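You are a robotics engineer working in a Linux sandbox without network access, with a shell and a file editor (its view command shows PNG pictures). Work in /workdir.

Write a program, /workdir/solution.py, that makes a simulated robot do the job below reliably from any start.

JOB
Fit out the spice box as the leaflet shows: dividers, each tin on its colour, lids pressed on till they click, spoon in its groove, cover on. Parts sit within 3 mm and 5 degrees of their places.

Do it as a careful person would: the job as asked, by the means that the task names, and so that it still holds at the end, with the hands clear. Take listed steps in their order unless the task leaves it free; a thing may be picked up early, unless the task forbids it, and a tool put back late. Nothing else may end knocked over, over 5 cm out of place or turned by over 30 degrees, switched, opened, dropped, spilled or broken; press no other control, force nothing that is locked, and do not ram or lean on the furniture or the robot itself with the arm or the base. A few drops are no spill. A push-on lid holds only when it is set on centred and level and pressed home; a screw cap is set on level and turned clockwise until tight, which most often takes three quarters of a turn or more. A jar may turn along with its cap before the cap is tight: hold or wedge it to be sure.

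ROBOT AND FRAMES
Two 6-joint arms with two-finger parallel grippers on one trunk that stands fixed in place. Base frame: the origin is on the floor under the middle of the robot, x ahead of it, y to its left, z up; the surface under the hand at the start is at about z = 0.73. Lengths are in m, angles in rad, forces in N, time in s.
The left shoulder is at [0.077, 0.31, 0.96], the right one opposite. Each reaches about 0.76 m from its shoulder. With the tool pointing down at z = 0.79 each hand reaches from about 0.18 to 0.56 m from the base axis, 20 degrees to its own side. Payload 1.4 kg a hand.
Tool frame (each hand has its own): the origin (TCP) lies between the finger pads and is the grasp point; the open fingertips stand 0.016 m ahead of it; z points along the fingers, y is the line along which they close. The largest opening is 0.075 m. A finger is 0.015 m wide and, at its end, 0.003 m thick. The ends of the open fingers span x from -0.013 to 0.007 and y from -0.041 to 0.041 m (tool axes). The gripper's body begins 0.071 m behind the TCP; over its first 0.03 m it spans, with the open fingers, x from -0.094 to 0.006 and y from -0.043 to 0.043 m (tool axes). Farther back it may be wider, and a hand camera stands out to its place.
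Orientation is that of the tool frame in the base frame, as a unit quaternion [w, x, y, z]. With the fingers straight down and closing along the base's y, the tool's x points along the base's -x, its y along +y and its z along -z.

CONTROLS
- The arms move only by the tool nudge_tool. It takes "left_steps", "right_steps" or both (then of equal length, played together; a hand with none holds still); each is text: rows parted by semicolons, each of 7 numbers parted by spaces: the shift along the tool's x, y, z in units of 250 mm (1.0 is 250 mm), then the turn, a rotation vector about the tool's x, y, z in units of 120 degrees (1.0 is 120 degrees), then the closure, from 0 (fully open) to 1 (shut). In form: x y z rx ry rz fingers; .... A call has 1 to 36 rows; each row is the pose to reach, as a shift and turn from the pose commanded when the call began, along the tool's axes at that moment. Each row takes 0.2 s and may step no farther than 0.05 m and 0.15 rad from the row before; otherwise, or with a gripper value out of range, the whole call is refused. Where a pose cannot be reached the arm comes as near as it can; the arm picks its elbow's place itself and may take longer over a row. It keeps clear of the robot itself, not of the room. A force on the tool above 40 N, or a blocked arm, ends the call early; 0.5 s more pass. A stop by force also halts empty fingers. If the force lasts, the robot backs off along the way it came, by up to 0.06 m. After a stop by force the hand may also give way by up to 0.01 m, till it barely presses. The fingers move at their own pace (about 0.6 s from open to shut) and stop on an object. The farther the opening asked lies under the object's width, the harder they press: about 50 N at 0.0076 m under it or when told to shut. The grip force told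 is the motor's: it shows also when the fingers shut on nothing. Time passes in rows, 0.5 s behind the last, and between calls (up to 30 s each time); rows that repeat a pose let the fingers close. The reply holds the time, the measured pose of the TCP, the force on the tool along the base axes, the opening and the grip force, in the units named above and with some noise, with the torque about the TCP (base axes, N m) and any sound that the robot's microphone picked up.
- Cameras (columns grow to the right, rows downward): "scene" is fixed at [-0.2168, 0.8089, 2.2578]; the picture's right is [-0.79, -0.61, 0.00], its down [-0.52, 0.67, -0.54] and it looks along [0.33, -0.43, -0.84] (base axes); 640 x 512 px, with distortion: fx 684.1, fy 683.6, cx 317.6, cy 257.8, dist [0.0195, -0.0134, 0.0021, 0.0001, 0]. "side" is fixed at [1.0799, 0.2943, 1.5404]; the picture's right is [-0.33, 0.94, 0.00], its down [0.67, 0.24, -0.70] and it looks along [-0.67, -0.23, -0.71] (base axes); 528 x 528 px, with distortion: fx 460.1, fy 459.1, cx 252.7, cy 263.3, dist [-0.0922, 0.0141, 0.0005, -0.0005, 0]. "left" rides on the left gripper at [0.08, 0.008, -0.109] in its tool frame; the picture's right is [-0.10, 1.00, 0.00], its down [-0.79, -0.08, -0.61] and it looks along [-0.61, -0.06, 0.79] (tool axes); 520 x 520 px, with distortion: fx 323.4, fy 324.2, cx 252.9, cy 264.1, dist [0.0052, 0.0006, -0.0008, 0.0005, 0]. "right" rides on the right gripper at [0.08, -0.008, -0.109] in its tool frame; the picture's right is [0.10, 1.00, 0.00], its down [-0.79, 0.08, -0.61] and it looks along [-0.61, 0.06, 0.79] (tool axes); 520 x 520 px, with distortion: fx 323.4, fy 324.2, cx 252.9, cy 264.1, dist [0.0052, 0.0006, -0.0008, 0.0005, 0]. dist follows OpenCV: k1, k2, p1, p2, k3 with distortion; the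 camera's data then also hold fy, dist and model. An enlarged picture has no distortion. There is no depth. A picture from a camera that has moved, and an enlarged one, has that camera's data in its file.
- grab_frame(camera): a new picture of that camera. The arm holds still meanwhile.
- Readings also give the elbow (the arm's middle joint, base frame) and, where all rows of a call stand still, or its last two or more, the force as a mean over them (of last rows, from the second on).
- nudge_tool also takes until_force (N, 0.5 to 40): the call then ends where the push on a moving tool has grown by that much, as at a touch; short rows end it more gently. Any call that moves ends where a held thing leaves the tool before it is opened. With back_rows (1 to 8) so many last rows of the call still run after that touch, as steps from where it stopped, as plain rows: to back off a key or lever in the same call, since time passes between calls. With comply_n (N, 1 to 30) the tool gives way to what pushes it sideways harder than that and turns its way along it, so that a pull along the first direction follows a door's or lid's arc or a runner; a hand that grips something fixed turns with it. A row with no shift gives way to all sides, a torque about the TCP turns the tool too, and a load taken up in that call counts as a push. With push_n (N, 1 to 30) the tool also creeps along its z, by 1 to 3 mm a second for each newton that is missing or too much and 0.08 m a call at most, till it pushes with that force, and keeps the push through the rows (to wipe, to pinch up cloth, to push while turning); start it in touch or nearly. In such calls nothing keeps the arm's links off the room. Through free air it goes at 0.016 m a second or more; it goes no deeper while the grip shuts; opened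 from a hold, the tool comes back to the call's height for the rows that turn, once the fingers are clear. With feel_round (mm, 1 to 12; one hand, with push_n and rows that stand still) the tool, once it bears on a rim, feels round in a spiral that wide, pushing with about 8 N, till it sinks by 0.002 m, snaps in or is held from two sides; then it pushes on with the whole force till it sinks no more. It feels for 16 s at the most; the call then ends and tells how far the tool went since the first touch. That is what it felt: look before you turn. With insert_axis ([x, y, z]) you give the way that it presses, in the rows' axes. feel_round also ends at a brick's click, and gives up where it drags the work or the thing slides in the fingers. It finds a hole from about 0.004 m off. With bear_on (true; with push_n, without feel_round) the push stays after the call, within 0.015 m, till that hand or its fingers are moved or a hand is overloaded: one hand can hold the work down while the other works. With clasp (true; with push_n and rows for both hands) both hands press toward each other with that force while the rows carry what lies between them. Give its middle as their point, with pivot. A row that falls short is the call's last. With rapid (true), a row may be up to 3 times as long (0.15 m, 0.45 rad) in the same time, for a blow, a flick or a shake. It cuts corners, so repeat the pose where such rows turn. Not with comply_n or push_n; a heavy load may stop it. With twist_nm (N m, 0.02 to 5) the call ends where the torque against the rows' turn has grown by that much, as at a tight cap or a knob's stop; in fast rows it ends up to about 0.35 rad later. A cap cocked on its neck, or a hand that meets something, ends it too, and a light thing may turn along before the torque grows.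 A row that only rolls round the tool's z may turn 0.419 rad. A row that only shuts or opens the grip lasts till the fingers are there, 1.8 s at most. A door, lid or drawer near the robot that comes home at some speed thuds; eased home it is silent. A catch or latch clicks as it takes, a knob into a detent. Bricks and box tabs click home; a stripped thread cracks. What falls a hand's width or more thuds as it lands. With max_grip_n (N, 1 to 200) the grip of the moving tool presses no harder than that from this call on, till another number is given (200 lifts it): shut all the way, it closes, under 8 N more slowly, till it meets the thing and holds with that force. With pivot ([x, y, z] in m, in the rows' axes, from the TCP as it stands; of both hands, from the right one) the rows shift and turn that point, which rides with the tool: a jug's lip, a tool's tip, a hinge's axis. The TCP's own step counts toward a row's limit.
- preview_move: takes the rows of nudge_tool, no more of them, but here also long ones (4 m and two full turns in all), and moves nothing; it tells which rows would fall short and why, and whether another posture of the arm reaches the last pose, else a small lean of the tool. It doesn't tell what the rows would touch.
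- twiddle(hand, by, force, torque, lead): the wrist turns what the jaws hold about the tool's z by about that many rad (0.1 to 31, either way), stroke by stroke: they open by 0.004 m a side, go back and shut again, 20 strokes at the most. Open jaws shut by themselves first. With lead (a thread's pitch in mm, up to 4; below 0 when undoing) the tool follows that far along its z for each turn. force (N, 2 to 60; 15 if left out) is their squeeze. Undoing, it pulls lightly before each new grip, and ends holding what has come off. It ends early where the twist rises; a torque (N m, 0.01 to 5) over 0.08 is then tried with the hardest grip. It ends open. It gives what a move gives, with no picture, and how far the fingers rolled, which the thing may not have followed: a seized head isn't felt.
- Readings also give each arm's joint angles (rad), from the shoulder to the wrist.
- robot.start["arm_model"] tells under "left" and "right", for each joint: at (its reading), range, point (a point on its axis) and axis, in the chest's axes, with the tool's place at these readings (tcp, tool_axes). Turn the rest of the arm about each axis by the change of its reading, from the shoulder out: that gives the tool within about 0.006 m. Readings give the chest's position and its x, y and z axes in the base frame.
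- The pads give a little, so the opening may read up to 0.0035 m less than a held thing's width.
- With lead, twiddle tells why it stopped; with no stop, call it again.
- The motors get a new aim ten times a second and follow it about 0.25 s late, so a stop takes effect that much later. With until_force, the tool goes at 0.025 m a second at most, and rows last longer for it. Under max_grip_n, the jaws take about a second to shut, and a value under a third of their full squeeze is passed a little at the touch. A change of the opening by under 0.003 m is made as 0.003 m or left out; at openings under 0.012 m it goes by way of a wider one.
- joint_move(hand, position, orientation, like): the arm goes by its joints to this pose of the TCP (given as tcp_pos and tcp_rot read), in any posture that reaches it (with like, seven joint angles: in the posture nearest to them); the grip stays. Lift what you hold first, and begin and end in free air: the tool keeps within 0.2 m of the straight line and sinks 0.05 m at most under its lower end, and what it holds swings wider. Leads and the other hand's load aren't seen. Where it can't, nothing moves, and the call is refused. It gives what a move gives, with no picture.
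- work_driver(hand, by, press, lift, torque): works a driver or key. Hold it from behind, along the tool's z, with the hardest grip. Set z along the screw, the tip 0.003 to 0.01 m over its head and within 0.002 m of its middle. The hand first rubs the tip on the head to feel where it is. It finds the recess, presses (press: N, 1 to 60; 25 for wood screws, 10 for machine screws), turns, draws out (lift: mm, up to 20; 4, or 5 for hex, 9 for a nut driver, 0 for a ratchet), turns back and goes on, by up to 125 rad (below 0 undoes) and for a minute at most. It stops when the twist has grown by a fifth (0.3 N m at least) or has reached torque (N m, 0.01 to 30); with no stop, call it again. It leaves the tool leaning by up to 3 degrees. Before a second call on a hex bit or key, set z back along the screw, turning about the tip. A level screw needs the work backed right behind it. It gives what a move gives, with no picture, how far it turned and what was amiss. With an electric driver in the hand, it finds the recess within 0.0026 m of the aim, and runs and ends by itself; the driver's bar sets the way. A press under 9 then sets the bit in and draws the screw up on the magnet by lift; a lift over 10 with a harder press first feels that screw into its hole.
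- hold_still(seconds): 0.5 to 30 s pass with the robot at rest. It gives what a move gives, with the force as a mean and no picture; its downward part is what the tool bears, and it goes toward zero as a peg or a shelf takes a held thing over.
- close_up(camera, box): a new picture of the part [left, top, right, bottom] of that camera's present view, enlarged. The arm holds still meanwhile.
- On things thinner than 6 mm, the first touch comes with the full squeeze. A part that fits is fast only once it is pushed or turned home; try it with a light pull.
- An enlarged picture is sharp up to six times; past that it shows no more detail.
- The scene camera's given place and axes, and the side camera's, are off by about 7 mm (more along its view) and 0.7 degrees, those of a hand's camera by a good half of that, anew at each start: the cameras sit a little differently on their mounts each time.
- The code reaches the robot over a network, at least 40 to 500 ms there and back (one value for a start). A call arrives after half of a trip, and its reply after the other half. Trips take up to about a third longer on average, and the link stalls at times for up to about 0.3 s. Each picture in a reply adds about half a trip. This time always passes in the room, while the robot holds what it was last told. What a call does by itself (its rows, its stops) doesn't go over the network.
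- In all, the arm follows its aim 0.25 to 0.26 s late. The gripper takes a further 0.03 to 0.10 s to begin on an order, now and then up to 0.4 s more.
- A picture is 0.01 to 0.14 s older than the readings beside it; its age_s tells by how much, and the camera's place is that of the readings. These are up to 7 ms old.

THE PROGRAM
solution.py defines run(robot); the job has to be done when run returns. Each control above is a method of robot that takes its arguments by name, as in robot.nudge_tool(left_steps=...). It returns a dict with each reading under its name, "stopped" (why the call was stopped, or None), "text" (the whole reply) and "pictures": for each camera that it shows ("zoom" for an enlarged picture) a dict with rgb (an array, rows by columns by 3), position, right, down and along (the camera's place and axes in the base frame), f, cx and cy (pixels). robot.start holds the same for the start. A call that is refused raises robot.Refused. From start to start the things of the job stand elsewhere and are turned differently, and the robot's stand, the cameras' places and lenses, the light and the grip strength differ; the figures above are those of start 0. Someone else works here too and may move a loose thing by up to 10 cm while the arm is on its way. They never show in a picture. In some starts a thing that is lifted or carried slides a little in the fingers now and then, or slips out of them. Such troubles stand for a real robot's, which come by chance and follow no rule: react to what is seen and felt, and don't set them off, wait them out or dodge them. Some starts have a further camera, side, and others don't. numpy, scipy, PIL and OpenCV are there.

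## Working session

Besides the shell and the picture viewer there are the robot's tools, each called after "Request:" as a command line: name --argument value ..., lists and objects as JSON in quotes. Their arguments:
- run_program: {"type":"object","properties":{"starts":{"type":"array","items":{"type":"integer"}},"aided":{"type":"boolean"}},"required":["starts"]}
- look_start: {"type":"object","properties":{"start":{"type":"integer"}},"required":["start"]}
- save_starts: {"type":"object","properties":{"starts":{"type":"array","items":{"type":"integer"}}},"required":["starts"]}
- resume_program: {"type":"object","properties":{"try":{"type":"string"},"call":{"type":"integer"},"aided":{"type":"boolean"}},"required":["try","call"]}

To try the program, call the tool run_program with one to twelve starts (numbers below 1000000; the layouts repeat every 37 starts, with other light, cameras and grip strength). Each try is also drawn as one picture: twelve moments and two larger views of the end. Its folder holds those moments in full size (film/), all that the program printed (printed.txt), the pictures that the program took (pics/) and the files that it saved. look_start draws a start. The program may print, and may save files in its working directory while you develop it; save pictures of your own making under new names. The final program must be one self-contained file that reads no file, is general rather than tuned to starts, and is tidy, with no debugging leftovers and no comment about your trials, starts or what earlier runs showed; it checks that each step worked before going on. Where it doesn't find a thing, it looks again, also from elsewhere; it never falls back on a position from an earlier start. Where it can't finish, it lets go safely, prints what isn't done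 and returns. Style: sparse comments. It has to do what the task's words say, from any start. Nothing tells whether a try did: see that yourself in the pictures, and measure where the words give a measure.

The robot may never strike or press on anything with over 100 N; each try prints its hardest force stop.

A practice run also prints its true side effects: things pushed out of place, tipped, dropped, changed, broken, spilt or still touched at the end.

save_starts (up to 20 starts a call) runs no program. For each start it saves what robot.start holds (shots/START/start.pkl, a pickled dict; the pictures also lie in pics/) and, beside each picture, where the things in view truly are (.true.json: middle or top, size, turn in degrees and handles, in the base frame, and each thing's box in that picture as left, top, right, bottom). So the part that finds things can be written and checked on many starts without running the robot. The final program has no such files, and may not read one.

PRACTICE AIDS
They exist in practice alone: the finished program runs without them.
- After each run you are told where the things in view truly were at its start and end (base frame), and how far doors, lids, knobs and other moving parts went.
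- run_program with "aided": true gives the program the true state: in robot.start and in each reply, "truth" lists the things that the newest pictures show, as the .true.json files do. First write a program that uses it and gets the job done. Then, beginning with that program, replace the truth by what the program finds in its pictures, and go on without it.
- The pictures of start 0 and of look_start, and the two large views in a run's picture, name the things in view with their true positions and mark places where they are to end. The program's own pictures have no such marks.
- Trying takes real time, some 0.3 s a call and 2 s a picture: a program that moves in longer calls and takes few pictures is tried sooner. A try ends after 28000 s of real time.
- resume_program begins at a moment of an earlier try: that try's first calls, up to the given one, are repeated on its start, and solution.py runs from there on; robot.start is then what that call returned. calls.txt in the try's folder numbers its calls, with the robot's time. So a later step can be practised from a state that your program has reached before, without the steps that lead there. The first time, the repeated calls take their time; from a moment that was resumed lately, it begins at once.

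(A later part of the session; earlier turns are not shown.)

```bash
cd /workdir && cat src/hunt.py src/shapes.py src/main.py pipeline.py drops.py
```

```text
from find import *  #dev


def level(material, points, z, weight, normal=UP):
    return material, np.insert(points, 2, z, 1), np.tile(normal, (len(points), 1)), weight


def band(material, r, heights, weight):
    a = np.linspace(0, 2 * np.pi, 10, endpoint=False)
    out = np.tile(np.column_stack([np.cos(a), np.sin(a), 0 * a]), (len(heights), 1))
    return material, r * out + np.outer(np.repeat(heights, len(a)), UP), out, weight


class Skin:
    """A thing's look from any side, as groups of points with their material, normals and weight.

    Its heart is a point that shows one of its first two materials from most sides; it may lie tipped by up to `tumble`.
    """

    def __init__(self, heart, tumble, *groups):
        self.heart, self.tumble, self.groups = np.array(heart), tumble, groups
        self.materials = {group[0] for group in groups if not group[0].startswith("not ")}


def tin_skin(colour):
    filling = FILLINGS[colour]
    return Skin((0, 0, 0.021), 2.0, band(colour, 0.0237, (0.011, 0.019, 0.028), 0.4),
                level("shaded " + filling, disc(0.016, 0.008), 0.037, 0.2), level("mirror", disc(0.016, 0.008), 0, 0.15, -UP),
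                band("not " + colour, 0.023, (0.002, 0.038), 0.15), band("not " + colour, 0.034, (0.019,), 0.1),
                level("not shaded " + filling, disc(0.024, 0.008, 0.022), 0.041, 0.1))


LID_SKIN = Skin((0, 0, 0.008), 1.2, level("steel", disc(0.021, 0.007, 0.013), 0.008, 0.45),
                level("knob", disc(0.003, 0.003), 0.023, 0.15), band("knob", 0.006, (0.018,), 0.15),
                level("not steel", disc(0.034, 0.0085, 0.03), 0.004, 0.25))
SPOON_SKIN = Skin((0.038, 0, 0.005), 0.8, level("steel", patch(-0.05, 0.02, 0, 0, 0.007), 0.003, 0.35),
                  level("steel", disc(0.007, 0.007) + [0.038, 0], 0.005, 0.3),
                  level("not steel", bars(0.032, (-0.01, 0.01), 0.016) - [0.018, 0], 0.003, 0.25),
                  level("not steel", np.array([[-0.06, 0], [0.06, 0], [0.038, 0.016], [0.038, -0.016]]), 0.004, 0.1))
COVER_SKIN = Skin((0, 0, 0.068), 0.8, level("brown", border(0.094, 0.082, 0.04), 0.05, 0.35),
                  level("brass", disc(0.006, 0.006), 0.072, 0.2), level("brown", disc(0.024, 0.016, 0.02), 0.05, 0.15),
                  level("not brown", border(0.108, 0.096, 0.04), 0.05, 0.3))


class Hunt:
    """The search for a thing that may lie anyhow, by the colours that its skin would show in the views.

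    What lies in the hull of one of the sets of points `known` tells nothing.
    """

    def __init__(self, skin, views, known):
        self.skin, self.rng, self.maps = skin, np.random.default_rng(0), []
        for view in views:
            maps = {m: likeness(view, m, slice(None)).reshape(view.h, view.w) for m in skin.materials}
            maps.update({"not " + m: 1 - like for m, like in maps.items()})
            maps["any"] = cv2.blur(np.maximum(*(maps[group[0]] * group[3] for group in skin.groups[:2])), (7, 7))
            view = copy.copy(view)
            view.blocked = view.blocked.copy()
            for P in known:
                view.block(P, 0.004)
            self.maps.append((view, maps))

    def look(self, material, P, N=None):
        """For each row of points: how like the material they are where they show, and how much of them shows."""
        like = seen = 0
        for view, maps in self.maps:
            uv = view.project(P)
            u, v = (np.clip(uv[..., k] + 0.5, 0, view.w - 1).astype(int) for k in (0, 1))
            shows = view.clear(uv) * (1 if N is None else np.clip(np.sum(N * unit(view.T[:3, 3] - P), -1) - 0.2, 0, 1))
            like, seen = like + np.mean(shows * maps[material][v, u], -1), seen + np.mean(shows, -1)
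        return (like + 0.012) / (seen + 0.03), seen

    def scores(self, hearts, R):
        total, possible = 0.0, True
        for material, P, N, weight in self.skin.groups:
            P = hearts[:, None] + (P - self.skin.heart) @ R.transpose(0, 2, 1)
            total = total + weight * np.log(self.look(material, P, N @ R.transpose(0, 2, 1))[0] + 0.03)
            if material in self.skin.materials:
                possible &= P[..., 2].min(1) > TABLE - 0.008
        return np.exp(total - 0.06 * np.linalg.norm(R[:, :2, 2], axis=1)) * possible

    def turns(self, spread):
        return Rotation.from_rotvec(self.rng.normal(size=spread.shape) * spread).as_matrix()

    def seek(self, places, count=6):
        """The likeliest poses with the heart near one of these places, each with its score."""
        like, seen = self.look("any", places[:, None])
        places = places[np.argsort(-like * np.minimum(seen, 2))[:300]]
        found = []
        for tipped in self.skin.tumble * np.array([0.05, 0.2, 0.4, 0.8]):
            hearts = np.repeat(places, 40, 0) + self.rng.uniform(-0.003, 0.003, (40 * len(places), 3))
            R = self.turns(np.tile([0.7 * tipped, 0.7 * tipped, 0], (len(hearts), 1)))
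            R = R @ self.turns(np.tile([0, 0, 9.0], (len(hearts), 1)))
            best = np.argsort(-self.scores(hearts, R) * (R[:, 2, 2] > np.cos(self.skin.tumble)))[:15]
            found.append((hearts[best], R[best]))
        hearts, R = (np.concatenate(c) for c in zip(*found))
        for size in 0.8 ** np.arange(9):
            spread = np.tile(np.outer(np.linspace(0, size, 50), np.ones(3)), (len(R), 1))
            tried = np.repeat(hearts, 50, 0) + self.rng.normal(size=spread.shape) * 0.005 * spread
            turned = np.repeat(R, 50, 0) @ self.turns(0.2 * spread)
            scores = self.scores(tried, turned).reshape(-1, 50)
            best = scores.argmax(1) + 50 * np.arange(len(R))
            hearts, R, scores = tried[best], turned[best], scores.max(1)
        chosen = []
        for k in np.argsort(-scores):
            if all(np.linalg.norm(hearts[k] - hearts[j]) > 0.012 or R[k, :, 2] @ R[j, :, 2] < 0.95 for j in chosen):
                chosen.append(k)
        return [(scores[k], frame(hearts[k] - R[k] @ self.skin.heart, R[k])) for k in chosen[:count]]
from fit import *  #dev
from tones import *  #dev

TABLE = 0.73
FLOOR = 0.01
NECK = 0.035
SPOTS = {"red": (0.06, 0.03), "yellow": (0.0, 0.03), "green": (-0.06, 0.03),
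         "blue": (0.06, -0.03), "black": (0.0, -0.03), "purple": (-0.06, -0.03)}
FINGER = np.array([[6.3, 23.5, -52.4], [5.5, 7.7, -12.4], [5.4, 2.9, 15.2], [4.4, 0.5, 15.7],
                   [-6.1, 0.5, 15.7], [-18.9, 0.45, 1.25], [-54, 2.7, -38.6]]) / 1000


def finger_shape(opening):
    s = Shape()
    for side in (1, -1):
        V = ((FINGER + [0, opening / 2, 0]) * [1, side, 1])[::side]
        for a, b in zip(V, V[1:]):
            s.line(a, b, [1, 0, 0], [1, 0, 0], crease=LIGHTER, step=0.0012 if max(a[2], b[2]) > 0.01 else 0.003)
    return s


def gripper_parts(opening):
    """Convex sets of points, in the tool's frame, that hold the fingers and the gripper's body."""
    parts = [np.array([[x, y, z] for x in (-0.09, 0.006) for y in (-0.05, 0.05) for z in (-0.069, -0.11)])]
    for side in (1, -1):
        V = np.vstack([FINGER, [[0.007, 0.002, -0.07], [0.007, 0.025, -0.07], [-0.07, 0.025, -0.07],
                                [-0.07, 0.002, -0.07], [0.0055, 0, -0.0124], [-0.031, 0, -0.0124]]])
        V = (V + [0, opening / 2, 0]) * [1, side, 1]
        parts += [V[V[:, 2] > -0.013], V[V[:, 2] < -0.012]]
    return parts


@functools.cache
def hand_points(opening):
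    """Points on the hand in the tool's frame, and how much room each one wants."""
    z = np.r_[15.7, 13:-12:-3, -16:-71:-9] / 1000
    back = np.interp(-z, -FINGER[4:, 2], FINGER[4:, 0])
    thick = np.interp(-z, -FINGER[2::-1, 2], FINGER[2::-1, 1])
    finger = np.array([[0.0055 + (b - 0.0055) * s, opening / 2 + t * k, h]
                       for h, b, t in zip(z, back, thick) for s in np.linspace(0, 1, 5) for k in (0, 1)])
    body = np.vstack([lattice((-0.094, -0.045, -0.2), (0.006, 0.045, -0.071), 0.022),
                      lattice((0.03, -0.03, -0.15), (0.1, 0.03, -0.1), 0.022)])
    finger = np.vstack([finger, lattice((-0.08, opening / 2, -0.08), (0, opening / 2 + 0.022, -0.065), 0.022)])
    P = np.vstack([finger, finger * [1, -1, 1], body])
    return P, np.clip(-0.1 * P[:, 2], 0, 0.01)


def lattice(low, high, step):
    axes = [np.linspace(a, b, int((b - a) / step + 1.5)) for a, b in zip(low, high)]
    return np.stack(np.meshgrid(*axes), -1).reshape(-1, len(axes))


def oblong(x0, x1, y0, y1):
    return np.array([[x0, y0], [x1, y0], [x1, y1], [x0, y1]])


def contrast(inside, outside):
    """The direction of the change in log colour from one material to another."""
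    a, b, light = np.subtract(MATERIALS[outside][:3], MATERIALS[inside][:3])
    return unit([light + a, light, light + b])


def box_shape():
    """The box, from the middle of its six spots on its floor."""
    s = Shape()
    s.trust = 3
    for colour, at in SPOTS.items():
        s.ring(0.0228, 0, crease=contrast(colour, "table"), face="paint", at=at, n=28)
    s.trust = 1
    s.outline(oblong(-0.0878, 0.0878, -0.0578, 0.0578), 0, crease=-LIGHTER, face="paint")
    s.trust = 0.3
    s.outline(oblong(-0.0877, 0.0877, -0.0578, 0.0578), 0.028, rim=LIGHTER, crease=LIGHTER, face="mouth")
    s.outline(oblong(-0.0621, 0.0621, -0.0943, -0.064), 0.028, rim=ANY, crease=LIGHTER, face="mouth")
    lip, shoulder = oblong(-0.0932, 0.0932, -0.0998, 0.0632), oblong(-0.0994, 0.0994, -0.106, 0.0694)
    s.outline(lip, 0.0278, crease=-LIGHTER)
    s.trust = 0.6
    s.outline(lip, 0.0278, rim=LIGHTER, face="above slope")
    s.outline(shoulder, 0.02, rim=LIGHTER, crease=-LIGHTER, face="below slope")
    s.corners(shoulder, -FLOOR, 0.019, LIGHTER)
    s.trust = 0.1
    s.outline(shoulder, -FLOOR, rim=LIGHTER, face="foot")
    for x0, x1, y0, y1, z in [(-93, -88, -99.5, 63, 27.5), (88, 93, -99.5, 63, 27.5),
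                              (-93, 93, 58, 63, 27.5), (-93, 93, -64, -58, 27.5),
                              (-93, 93, -99.5, -94.5, 27.5), (-99, -93, -106, 69, 20),
                              (93, 99, -106, 69, 20), (-99, 99, 63, 69, 20),
                              (-99, 99, -106, -94.5, 20), (-99, 99, -106, 69, 0)]:
        s.block(np.array([x0, y0, -10]) / 1000, np.array([x1, y1, z]) / 1000)
    return s


def tin_shape(colour, whole=False):
    """A tin; `whole` adds the edges that tell its ends apart when it lies on its side."""
    s = Shape()
    label = LIGHTER if colour == "black" else contrast(colour, "table")
    s.ring(0.02367, 0.0075, crease=label, face="band", n=36)
    s.ring(0.02367, 0.031, crease=-label, face="band", n=36)
    s.ring(0.021, 0.0416, crease=LIGHTER, rim=-LIGHTER, face="mouth")
    s.ring(0.0227, 0.0416, rim=-LIGHTER, crease=-LIGHTER)
    if whole:
        s.ring(0.0235, 0, rim=ANY, crease=ANY, face="foot", n=36)
        s.ring(0.0233, 0.0347, crease=ANY, face="band", n=36)
        s.walls.append((0.0237, 0.009, 0.03, label))
    s.drums += [(0.022, 0, 0.0417), (0.0234, 0, 0.0345)]
    return s


def lid_shape():
    s = Shape()
    s.ring(0.02505, 0.00835, rim=WARMER, crease=-LIGHTER, n=80)
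    s.ring(0.00705, 0.0233, rim=LIGHTER, n=24)
    s.walls.append((0.00715, 0.018, 0.023, LIGHTER))
    s.drums += [(0.0056, 0.008, 0.017), (0.007, 0.017, 0.023), (0.0245, 0, 0.0082)]
    return s


def divider_shape(half, notches=()):
    """A divider, from the middle of its lower edge; without notches on top it has one below."""
    s, foot = Shape(), oblong(-half, half, -0.0024, 0.0024)
    ends = [-half, *(x + dx for x in notches for dx in (-0.003, 0.003)), half]
    for x0, x1 in zip(ends[::2], ends[1::2]):
        s.outline(oblong(x0 + 0.0002, x1 - 0.0002, -0.0024, 0.0024), 0.0258, rim=ANY, crease=-LIGHTER, step=0.0015)
    s.outline(foot, 0.0002, rim=ANY, face="foot", step=0.003)
    s.corners(foot, 0.001, 0.025, ANY)
    low = 0.014 if notches else 0.001
    for x, side in itertools.product(ends[1:-1] or (-0.003, 0.003), (1, -1)):
        s.line((x, side * 0.0024, low), (x, side * 0.0024, low + 0.011), (0, side, 0), (0, side, 0), crease=ANY, step=0.0015)
    s.block((-half + 0.0005, -0.0021, 0.0005), (half - 0.0005, 0.0021, 0.0255))
    return s


def rack_shape():
    s = Shape()
    s.outline(oblong(-0.054, 0.054, -0.0475, 0.0475), 0.006, rim=contrast("brown", "table"))
    for x0, x1 in ((-0.0475, -0.0365), (0.0365, 0.0475)):
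        for y0, y1 in ((-0.0475, -0.0375), (-0.0305, -0.0035), (0.0035, 0.0305), (0.0375, 0.0475)):
            s.outline(oblong(x0, x1, y0, y1), 0.016, crease=-LIGHTER, rim=ANY)
            s.block((x0 + 0.001, y0 + 0.001, 0), (x1 - 0.001, y1 - 0.001, 0.015))
    s.block((-0.053, -0.0465, 0), (0.053, 0.0465, 0.005))
    return s


def spoon_shape():
    """The spoon, from the middle of its length, with its bowl toward +x."""
    s = Shape()
    handle = [[0.023, 0.00237, 0.0034], [-0.0538, 0.00424, 0.0025], [-0.0538, -0.00424, 0.0025], [0.023, -0.00237, 0.0034]]
    for a, b, step in zip(handle, handle[1:], (0.002, 0.0006, 0.002)):
        s.line(a, b, crease=WARMER, step=step)
    a = np.linspace(-2.8, 2.8, 36)
    s.add(np.column_stack([0.0383 + 0.0152 * np.cos(a), 0.01055 * np.sin(a), 0.0062 + 0 * a]),
          unit(np.column_stack([-0.0152 * np.sin(a), 0.01055 * np.cos(a), 0 * a])), UP, UP, SKIP, WARMER)
    s.block((-0.054, -0.004, 0), (0.023, 0.004, 0.002))
    s.block((0.025, -0.009, 0), (0.052, 0.009, 0.003))
    return s


def cover_shape():
    s = Shape()
    foot, gold = oblong(-0.0992, 0.0992, -0.0875, 0.0875), contrast("brass", "brown")
    s.outline(foot, 0, rim=LIGHTER, face="foot")
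    s.corners(foot, 0, 0.049, LIGHTER)
    s.outline(oblong(-0.0988, 0.0988, -0.0871, 0.0871), 0.05, rim=LIGHTER)
    s.outline(oblong(-0.0877, 0.0877, -0.076, 0.076), 0.05, crease=gold, face="paint")
    s.outline(oblong(-0.0855, 0.0855, -0.0738, 0.0738), 0.05, crease=-gold, face="paint")
    s.ring(0.0141, 0.0517, crease=gold, face="paint", n=24)
    s.ring(0.0098, 0.0746, rim=ANY, n=24)
    s.drums += [(0.007, 0.05, 0.066), (0.0108, 0.066, 0.0725)]
    s.block((-0.099, -0.087, 0), (0.099, 0.087, 0.0495))
    return s


def leaflet_shape():
    """The leaning leaflet and its stand as steps, from the middle of its lower edge."""
    s = Shape()
    for z in np.arange(0, 0.26, 0.02):
        s.block((0.577 * z, -0.215, 0), (0.25, 0.215, z + 0.02))
    return s
from job import *  #dev


def run(robot):
    job = Job(robot)
    try:
        job.survey()
        job.work()
    except Exception as trouble:
        print(f"Stopped: {trouble}.")
    finally:
        job.leave()
    left = [thing.name for thing in job.world.todo()]
    print("Not done: " + ", ".join(left) + "." if left else "The spice box is fitted out and covered.")
import sys; sys.path.insert(0,'/workdir')
from devkit import *
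from job import *
@harness
def run(R):
    J=begin(R)
    try: J.work()
    except Trouble as t: print('STOPPED',t)
    J.leave()
    print('left:',[t.name for t in J.world.todo()])
import sys; sys.path.insert(0,'/workdir')
from devkit import *
from job import *
class Seq:
    def __init__(s,v): s.v=list(v)
    def __format__(s,f): return format(s.v.pop(0),f)
def inject(J,p,seed):
    rng=np.random.default_rng(seed); plain=Job.travel; had=set()
    def travel(self,arm,T):
        trip=self.trip
        if not(arm.holding and trip.thing.kind!='divider' and id(trip.thing) not in had and rng.random()<p[trip.thing.kind]): return plain(self,arm,T)
        def follow(path):
            del arm.follow
            if not 6<len(path)<34: return arm.follow(path)
            had.add(id(trip.thing)); ks=np.arange(3,len(path)-3)
            P=np.array([apply(path[k+1]@trip.held,[0,0,0]) for k in ks]); P[:,2]=TABLE+.004
            gap=self.world.distance(P,self.world.others()); w=np.where(gap<.015,3.,1.); k=rng.choice(ks,p=w/w.sum())
            rows=[arm.order(X) for X in path[:k+2]]; rows+=[rows[-1]]*4
            op=1-(trip.grasp.width+.008)/OPEN
            text='; '.join(' '.join(f'{v:.5f}' for v in [*untwist(inv(arm.aim)@X)/ROW,op if k<=i<k+3 else 1]) for i,X in enumerate(rows[:36]))
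            try: self.link.call('nudge_tool',**{arm.name+'_steps':text})
            except Trouble: return arm.follow(path)
            arm.aim=rows[:36][-1]; note('DROP',trip.thing.name,'c',self.link.robot.count()); arm.grip(0)
        arm.follow=follow
        return plain(self,arm,T)
    Job.travel=travel
@harness
def run(R):
    J=begin(R); which(R) in(11,13,23) or inject(J,dict(tin=.3,lid=.45,spoon=.9,cover=.9),int(R.start["left_tcp_pos"][0]*1e4)+1)
    while J.world.todo():
        try: J.work()
        except Trouble as t:
            print('STOPPED',t); note('STOPPED',t)
            if J.holding():
                with contextlib.suppress(Trouble): J.shed(J.trip)
            t=J.world.todo()[0]; t.done=True
            if t.kind=='tin': J.world.box.carry(t,J.world.box.T@t.seat); break
    J.leave()
    print('left:',[t.name for t in J.world.todo()])
```

```bash
cd /workdir && sed -n 475,535p src/job.py; cat devkit.py; cat tmp/ed.py; cat tmp/r1.py tmp/r2.py; cat build.py
```

```text
    def see_cover(self, trip):
        """The cover's pose from its seat; the box, which it hides, is taken to stand still."""
        arm, cover, view = trip.arm, trip.thing, self.overview(trip)
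        T = arm.pose() @ trip.held if arm.holding else cover.T
        fit = max((Fit([view], cover.shape, T, [0.01] * 3 + [0.03] * 3, search=search)
                   for search in ([0.012, 0.012, 0, 0, 0, 0.03], [0.004, 0.004, 0.005, 0.05, 0.05, 0])), key=lambda f: f.count)
        X = inv(self.world.box.T @ trip.seat) @ fit.T
        snap(self, [fit])  #dev
        note("  obs", mm(untwist(X)), "| %.2f/%d" % (fit.support, fit.count), mm(untwist(inv(T) @ fit.T)), "| F", arm.reading("wrist_force")[2], "c", self.link.robot.count())  #dev
        if fit.support < 0.5:
            raise Missing(cover)
        trip.held, trip.views = inv(arm.pose()) @ fit.T, [view]
        return X

    def observe(self, trip, anew=False):
        """The held thing's pose from its seat."""
        world, thing = self.world, trip.thing
        if thing is world.cover:
            return self.see_cover(trip)
        views = self.views(trip, anew)
        long, fits = len(thing.symmetry) < 3, []
        sigma, search = ROLLED if thing is world.spoon else LOOSE
        guesses = [(1.0, 0, *FIRM[thing.kind])] if long and not anew else []
        guesses += [(0.7 - 4 * abs(slip), slip, sigma, np.multiply(search, wide))
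                    for slip, wide in [(0, 1), (0, 3)] + [(x, 2) for x in (0.012, -0.012, 0.024, -0.024, 0.036, -0.036) if long]]
        for worth, slip, sigma, search in guesses:
            tool = inv(trip.held @ flat(slip, 0))
            pinch = flat(*apply(tool, [0, 0, 0.007]), np.arctan2(-tool[0, 1], tool[1, 1]))
            fit = Fit(views, thing.shape, views[0].tool @ inv(tool), sigma, world.scene(), search, FINE, 0.03, pinch)
            fits.append((fit.count * worth, fit))
            if fit.support > (0.65 if long else 0.55):
                break
        fit = max(fits, key=lambda found: found[0])[1]
        if thing is world.spoon:
            fit.T = thing.stand(fit.T)
        trip.held = inv(views[0].tool) @ fit.T
        X = inv(world.box.T @ trip.seat) @ fit.T
        snap(self, self.debug + [fit])  #dev
        note("  obs", mm(untwist(X)), "| %.2f/%d" % (fit.support, fit.count), mm(untwist(trip.grasp.T @ trip.held)), "|" + self.said, "| F", trip.arm.reading("wrist_force")[2], "c", self.link.robot.count())  #dev
        self.record(trip, "obs", X, fit)  #dev
        return X

    def record(self, trip, tag, X, fit):  #dev
        import pickle  #dev
        pickle.dump((tag, self.link.robot.count(), trip.thing.name, trip.arm.name, trip.seat, X, self.world.box.T, fit.support, [(v.T, v.tool) for v in trip.views], {t.name: (inv(self.world.box.T) @ t.T, t.done) for t in self.world.box.load()[1:]}), open("rec.pkl", "ab"))  #dev

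    def refit(self, trip, thing):
        """Place anew a thing that stands level in the box."""
        world = self.world
        scene = world.scene(thing, thing.tin)
        if trip.arm.holding:
            scene.append((trip.thing.shape, trip.views[0].tool @ trip.held))
        fit = Fit(trip.views, thing.shape, thing.T, [0.002, 0.002, 0.0001, 0.001, 0.001, 0.001], scene,
                  [0.003, 0.003, 0, 0, 0, 0], FINE, 0.03)
        if fit.count > 40 and fit.support > 0.45:
            world.stow(thing, frame(np.r_[fit.T[:2, 3], thing.T[2, 3]], thing.T[:3, :3]))
        self.said += " %.2f/%d:%.1f,%.1f" % (fit.support, fit.count, *(world.offset(thing)[:2, 3] * 1000))  #dev

    def check(self, trip):
        """See where the thing has come to rest, and whether the tins still stand in their places."""
        world, thing = self.world, trip.thing
import sys; sys.path.insert(0,'/workdir'); sys.path.insert(0,'/workdir/src')
import pickle, time
class Rec:
    """logs every call"""
    def __init__(s,robot):
        s._r=robot; s.base=0; s.start=robot.start; s.Refused=robot.Refused
        s.log=[('start',{},{k:v for k,v in robot.start.items() if k!='pictures'},0)]; s.t0=time.time()
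    def __getattr__(s,name):
        def f(**k):
            r=getattr(s._r,name)(**k)
            s.log.append((name,k,{a:b for a,b in r.items() if a!='pictures'},time.time()-s.t0)); return r
        return f
    def count(s): return len(s.log)-1+s.base
    def save(s): pickle.dump(s.log,open('log.pkl','wb'))
import os, glob, traceback, numpy as np
np.set_printoptions(precision=1,suppress=True,linewidth=170)
def key(r): return '_'.join('%.4f'%v for v in [r['t']/100,*r['left_tcp_pos'],*r['right_tcp_pos']])
def checkpoint(job,name):
    """pickle the job with the number of calls made so far"""
    R=job.link.robot
    if R.log[-1][0] in('grab_frame','close_up'): job.link.call('hold_still',seconds=.5)
    job.debug=None; job.world.tried=[]
    if job.trip is not None: job.trip.views=None
    job.__dict__.pop('after',None)
    for a in job.arms:
        if a.lens is not None: a.lens=__import__('copy').copy(a.lens); a.lens.rgb=a.lens.img=a.lens.tones=a.lens.blocked=None
    job.link.robot=None; last=job.link.last; job.link.last={k:v for k,v in last.items() if k not in('pictures','truth')}
    n=len(R.log)-1+R.base; os.makedirs('/workdir/ck',exist_ok=True)
    pickle.dump((job,n,name),open(f'/workdir/ck/{key(last)}.pkl','wb')); job.link.robot=R; job.link.last=last
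    print(f'{name}@{n}',end=' ',flush=True)
def restore(R):
    if R.start['t']==0: return None
    vec=lambda k:np.array(k.split('_'),float); me=vec(key(R.start))
    f=min(glob.glob('/workdir/ck/*.pkl'),key=lambda f:np.linalg.norm(vec(os.path.basename(f)[:-4])-me)); print('restored, off by %.4f'%np.linalg.norm(vec(os.path.basename(f)[:-4])-me))
    job,R.base,name=pickle.load(open(f,'rb')); job.link.robot=R; job.link.last=R.start; job.stage=name; return job
def mm(d): return ' '.join(f'{v:.1f}' for v in np.r_[np.asarray(d[:3])*1e3,np.degrees(d[3:])])
def harness(f):
    def run(robot):
        R=Rec(robot)
        try: f(R)
        except Exception: print('\n'.join(traceback.format_exc().splitlines()[-7:]))
        finally: R.save()
    return run
def refresh(J):
    """take shapes, grasps and the like from the current code"""
    import job
    class S: start=J.start0; Refused=Exception
    N=job.Job(S())
    for a,b in zip(J.world.things,N.world.things):
        for k,v in b.__dict__.items():
            if k not in('T','done','riders','last','tin','fast','tries') and not (a.kind=='lid' and k in('seat','name')) or k not in a.__dict__: a.__dict__[k]=v
    for a,b in [(J,N),(J.link,N.link),(J.world,N.world),*zip(J.arms,N.arms)]:
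        for k,v in b.__dict__.items(): a.__dict__.setdefault(k,v)
    for a in J.arms:
        if a.lens is None: a.look()
def begin(R):
    import job
    J=restore(R)
    if J is None:
        J=job.Job(R); J.start0={k:v for k,v in R.start.items() if k not in('pictures','truth')}; J.survey(); checkpoint(J,'S')
    else: refresh(J)
    job.Job.after=lambda s,t: t.done and checkpoint(s,t.kind[0]+str(s.world.parts.index(t)))
    return J

def note(*words): print(*words,file=open('notes.txt','a'))
def snap(job,fits):
    import cv2
    from core import apply
    ims={}
    for f in fits:
        k=0
        for t in getattr(f,'traces',[]):
            im=ims.setdefault(id(t.view),np.ascontiguousarray((255*(t.view.img[:,:,::-1]/255)**.75).astype(np.uint8)))
            g=f.good[k:k+len(t.P)] if f.count else np.zeros(len(t.P),bool); k+=len(t.P)
            uv=t.view.project(apply(f.T,t.P)) if f is fits[-1] else t.uv
            for (u,v),ok in zip(np.rint(uv).astype(int),g):
                if 0<=v<im.shape[0] and 0<=u<im.shape[1]: im[v,u]=((0,255,0) if ok else (255,0,255)) if f is fits[-1] else ((255,255,0) if ok else (0,0,255))
    if ims: cv2.imwrite('d%04d.png'%job.link.robot.count(),np.hstack([cv2.resize(i,(520,520)) for i in ims.values()]))
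def which(R):
    d=[np.linalg.norm(np.r_[R.start['left_tcp_pos'],R.start['right_tcp_pos']]-v) for v in np.load('/workdir/tmp/homes.npy')]
    return int(np.argmin(d))
def sub(f,a,b,n=1):
    f='/workdir/src/'+f; s=open(f).read(); assert a in s,(f,a); open(f,'w').write(s.replace(a,b,n))
def between(f,a,b,new):
    f='/workdir/src/'+f; s=open(f).read(); i=s.index(a); j=s.index(b,i) if b else len(s); open(f,'w').write(s[:i]+new+s[j:])
from tmp.plan37 import *
import grasps as G
for s in map(int,sys.argv[1:]):
    J=build(s); W=J.world
    for t in W.dividers+W.tins: W.take(t); W.stow(t,W.box.T@t.seat); t.done=True
    L=[l for l in W.lids if l.T is not None]
    print(s,[(np.round(l.T[:2,3]*1e3),round(min(a.span(l.T) for a in J.arms),3)) for l in L],W.leaflet.T)
    L.sort(key=lambda l:min(a.span(l.T) for a in J.arms))
    for l in L:
        a=min(J.arms,key=lambda a:a.span(l.T))
        if a.span(l.T)>.7:
            for g in W.spoon.grasps[-2:]:
                c,T,legs=best_stroke(W,a,l,g.T)
                print('  r %.3f lean %.2f cost %.2f+%.2f'%(a.span(l.T),g.lean,c,g.cost),*(() if T is None else ('bend %.2f'%a.chain.bend(a.posture(T)),legs[-1]*1e3,(g.T@inv(T)@l.T)[:3,3]*1e3)),'reach',sum(np.isfinite(strain(a,S@g.T,.02)) for S,_,_ in strokes(a,l)))
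        W.take(l)
from tmp.plan37 import *
J=build(int(sys.argv[1])); W=J.world
for t in W.dividers+W.tins:
    if t.kind=='tin': J.bare=np.vstack([J.bare,disc(.035,.004)+t.T[:2,3]])
    W.take(t); W.stow(t,W.box.T@t.seat); t.done=True
J.pair_lids()
a=J.arms[1]; sp=W.spoon; print(sp.T[:3,3]*1e3,np.degrees(yaw_of(sp.T)))
for l in W.parts[9:15]:
    if a.span(l.T)>.66:
        print(l.T[:2,3]*1e3,a.span(l.T),[best_stroke(W,a,l,g.T)[0] for g in sp.grasps[-2:]])
        try: tr=J.plan(l); print(tr.thing.name,tr.cost,tr.final)
        except Trouble as e: print(e)
        if sp.T is None: sp.put(sp.last)
        if l.T is None: l.put(l.last)
    W.take(l)
for spot in J.spots(sp): print(spot[:2,3]*1e3,round(np.degrees(yaw_of(spot))),[round(c,1) for c,_ in efforts(W,a,sp,sp.grasps[-2:],spot,False)])
import re
HEAD='''"""Fit out the spice box: dividers, tins, lids, spoon and cover.

Things are found by their colours and then placed exactly by fitting their edges in the hand cameras' pictures.
One hand carries each part while the other one's camera watches it go into the box.
"""
'''
PARTS=[('core','Geometry and pictures'),('kin','Kinematics'),('fit','Fitting shapes to pictures'),('tones','Colours'),('shapes','Shapes'),
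 ('find','Seeking things'),('hunt','Seeking things that have fallen'),('things','The things on the table'),('arm','Moving an arm'),('calib','Calibration'),('plan0','Poses to look from'),('grasps','Grasps'),('job','The job'),('main',None)]
out=HEAD
for k,(name,title) in enumerate(PARTS):
    lines=[l for l in open(f'/workdir/src/{name}.py').read().split('\n') if not l.rstrip().endswith('#dev')]
    text='\n'.join(lines).strip('\n')+'\n'
    if k==0:
        i=text.index('\nUP ='); out+=text[:i]+f'\n# {title}\n'+text[i:]
    else:
        out+='\n\n'+(f'# {title}\n\n' if title else '')+text
out=re.sub(r'\n{4,}','\n\n\n',out)
assert '#dev' not in out and 'note(' not in out and 'self.said' not in out
compile(out,'solution.py','exec'); open('/workdir/final.py','w').write(out); print(out.count('\n'),'lines; longest',max(map(len,out.split('\n'))))
```

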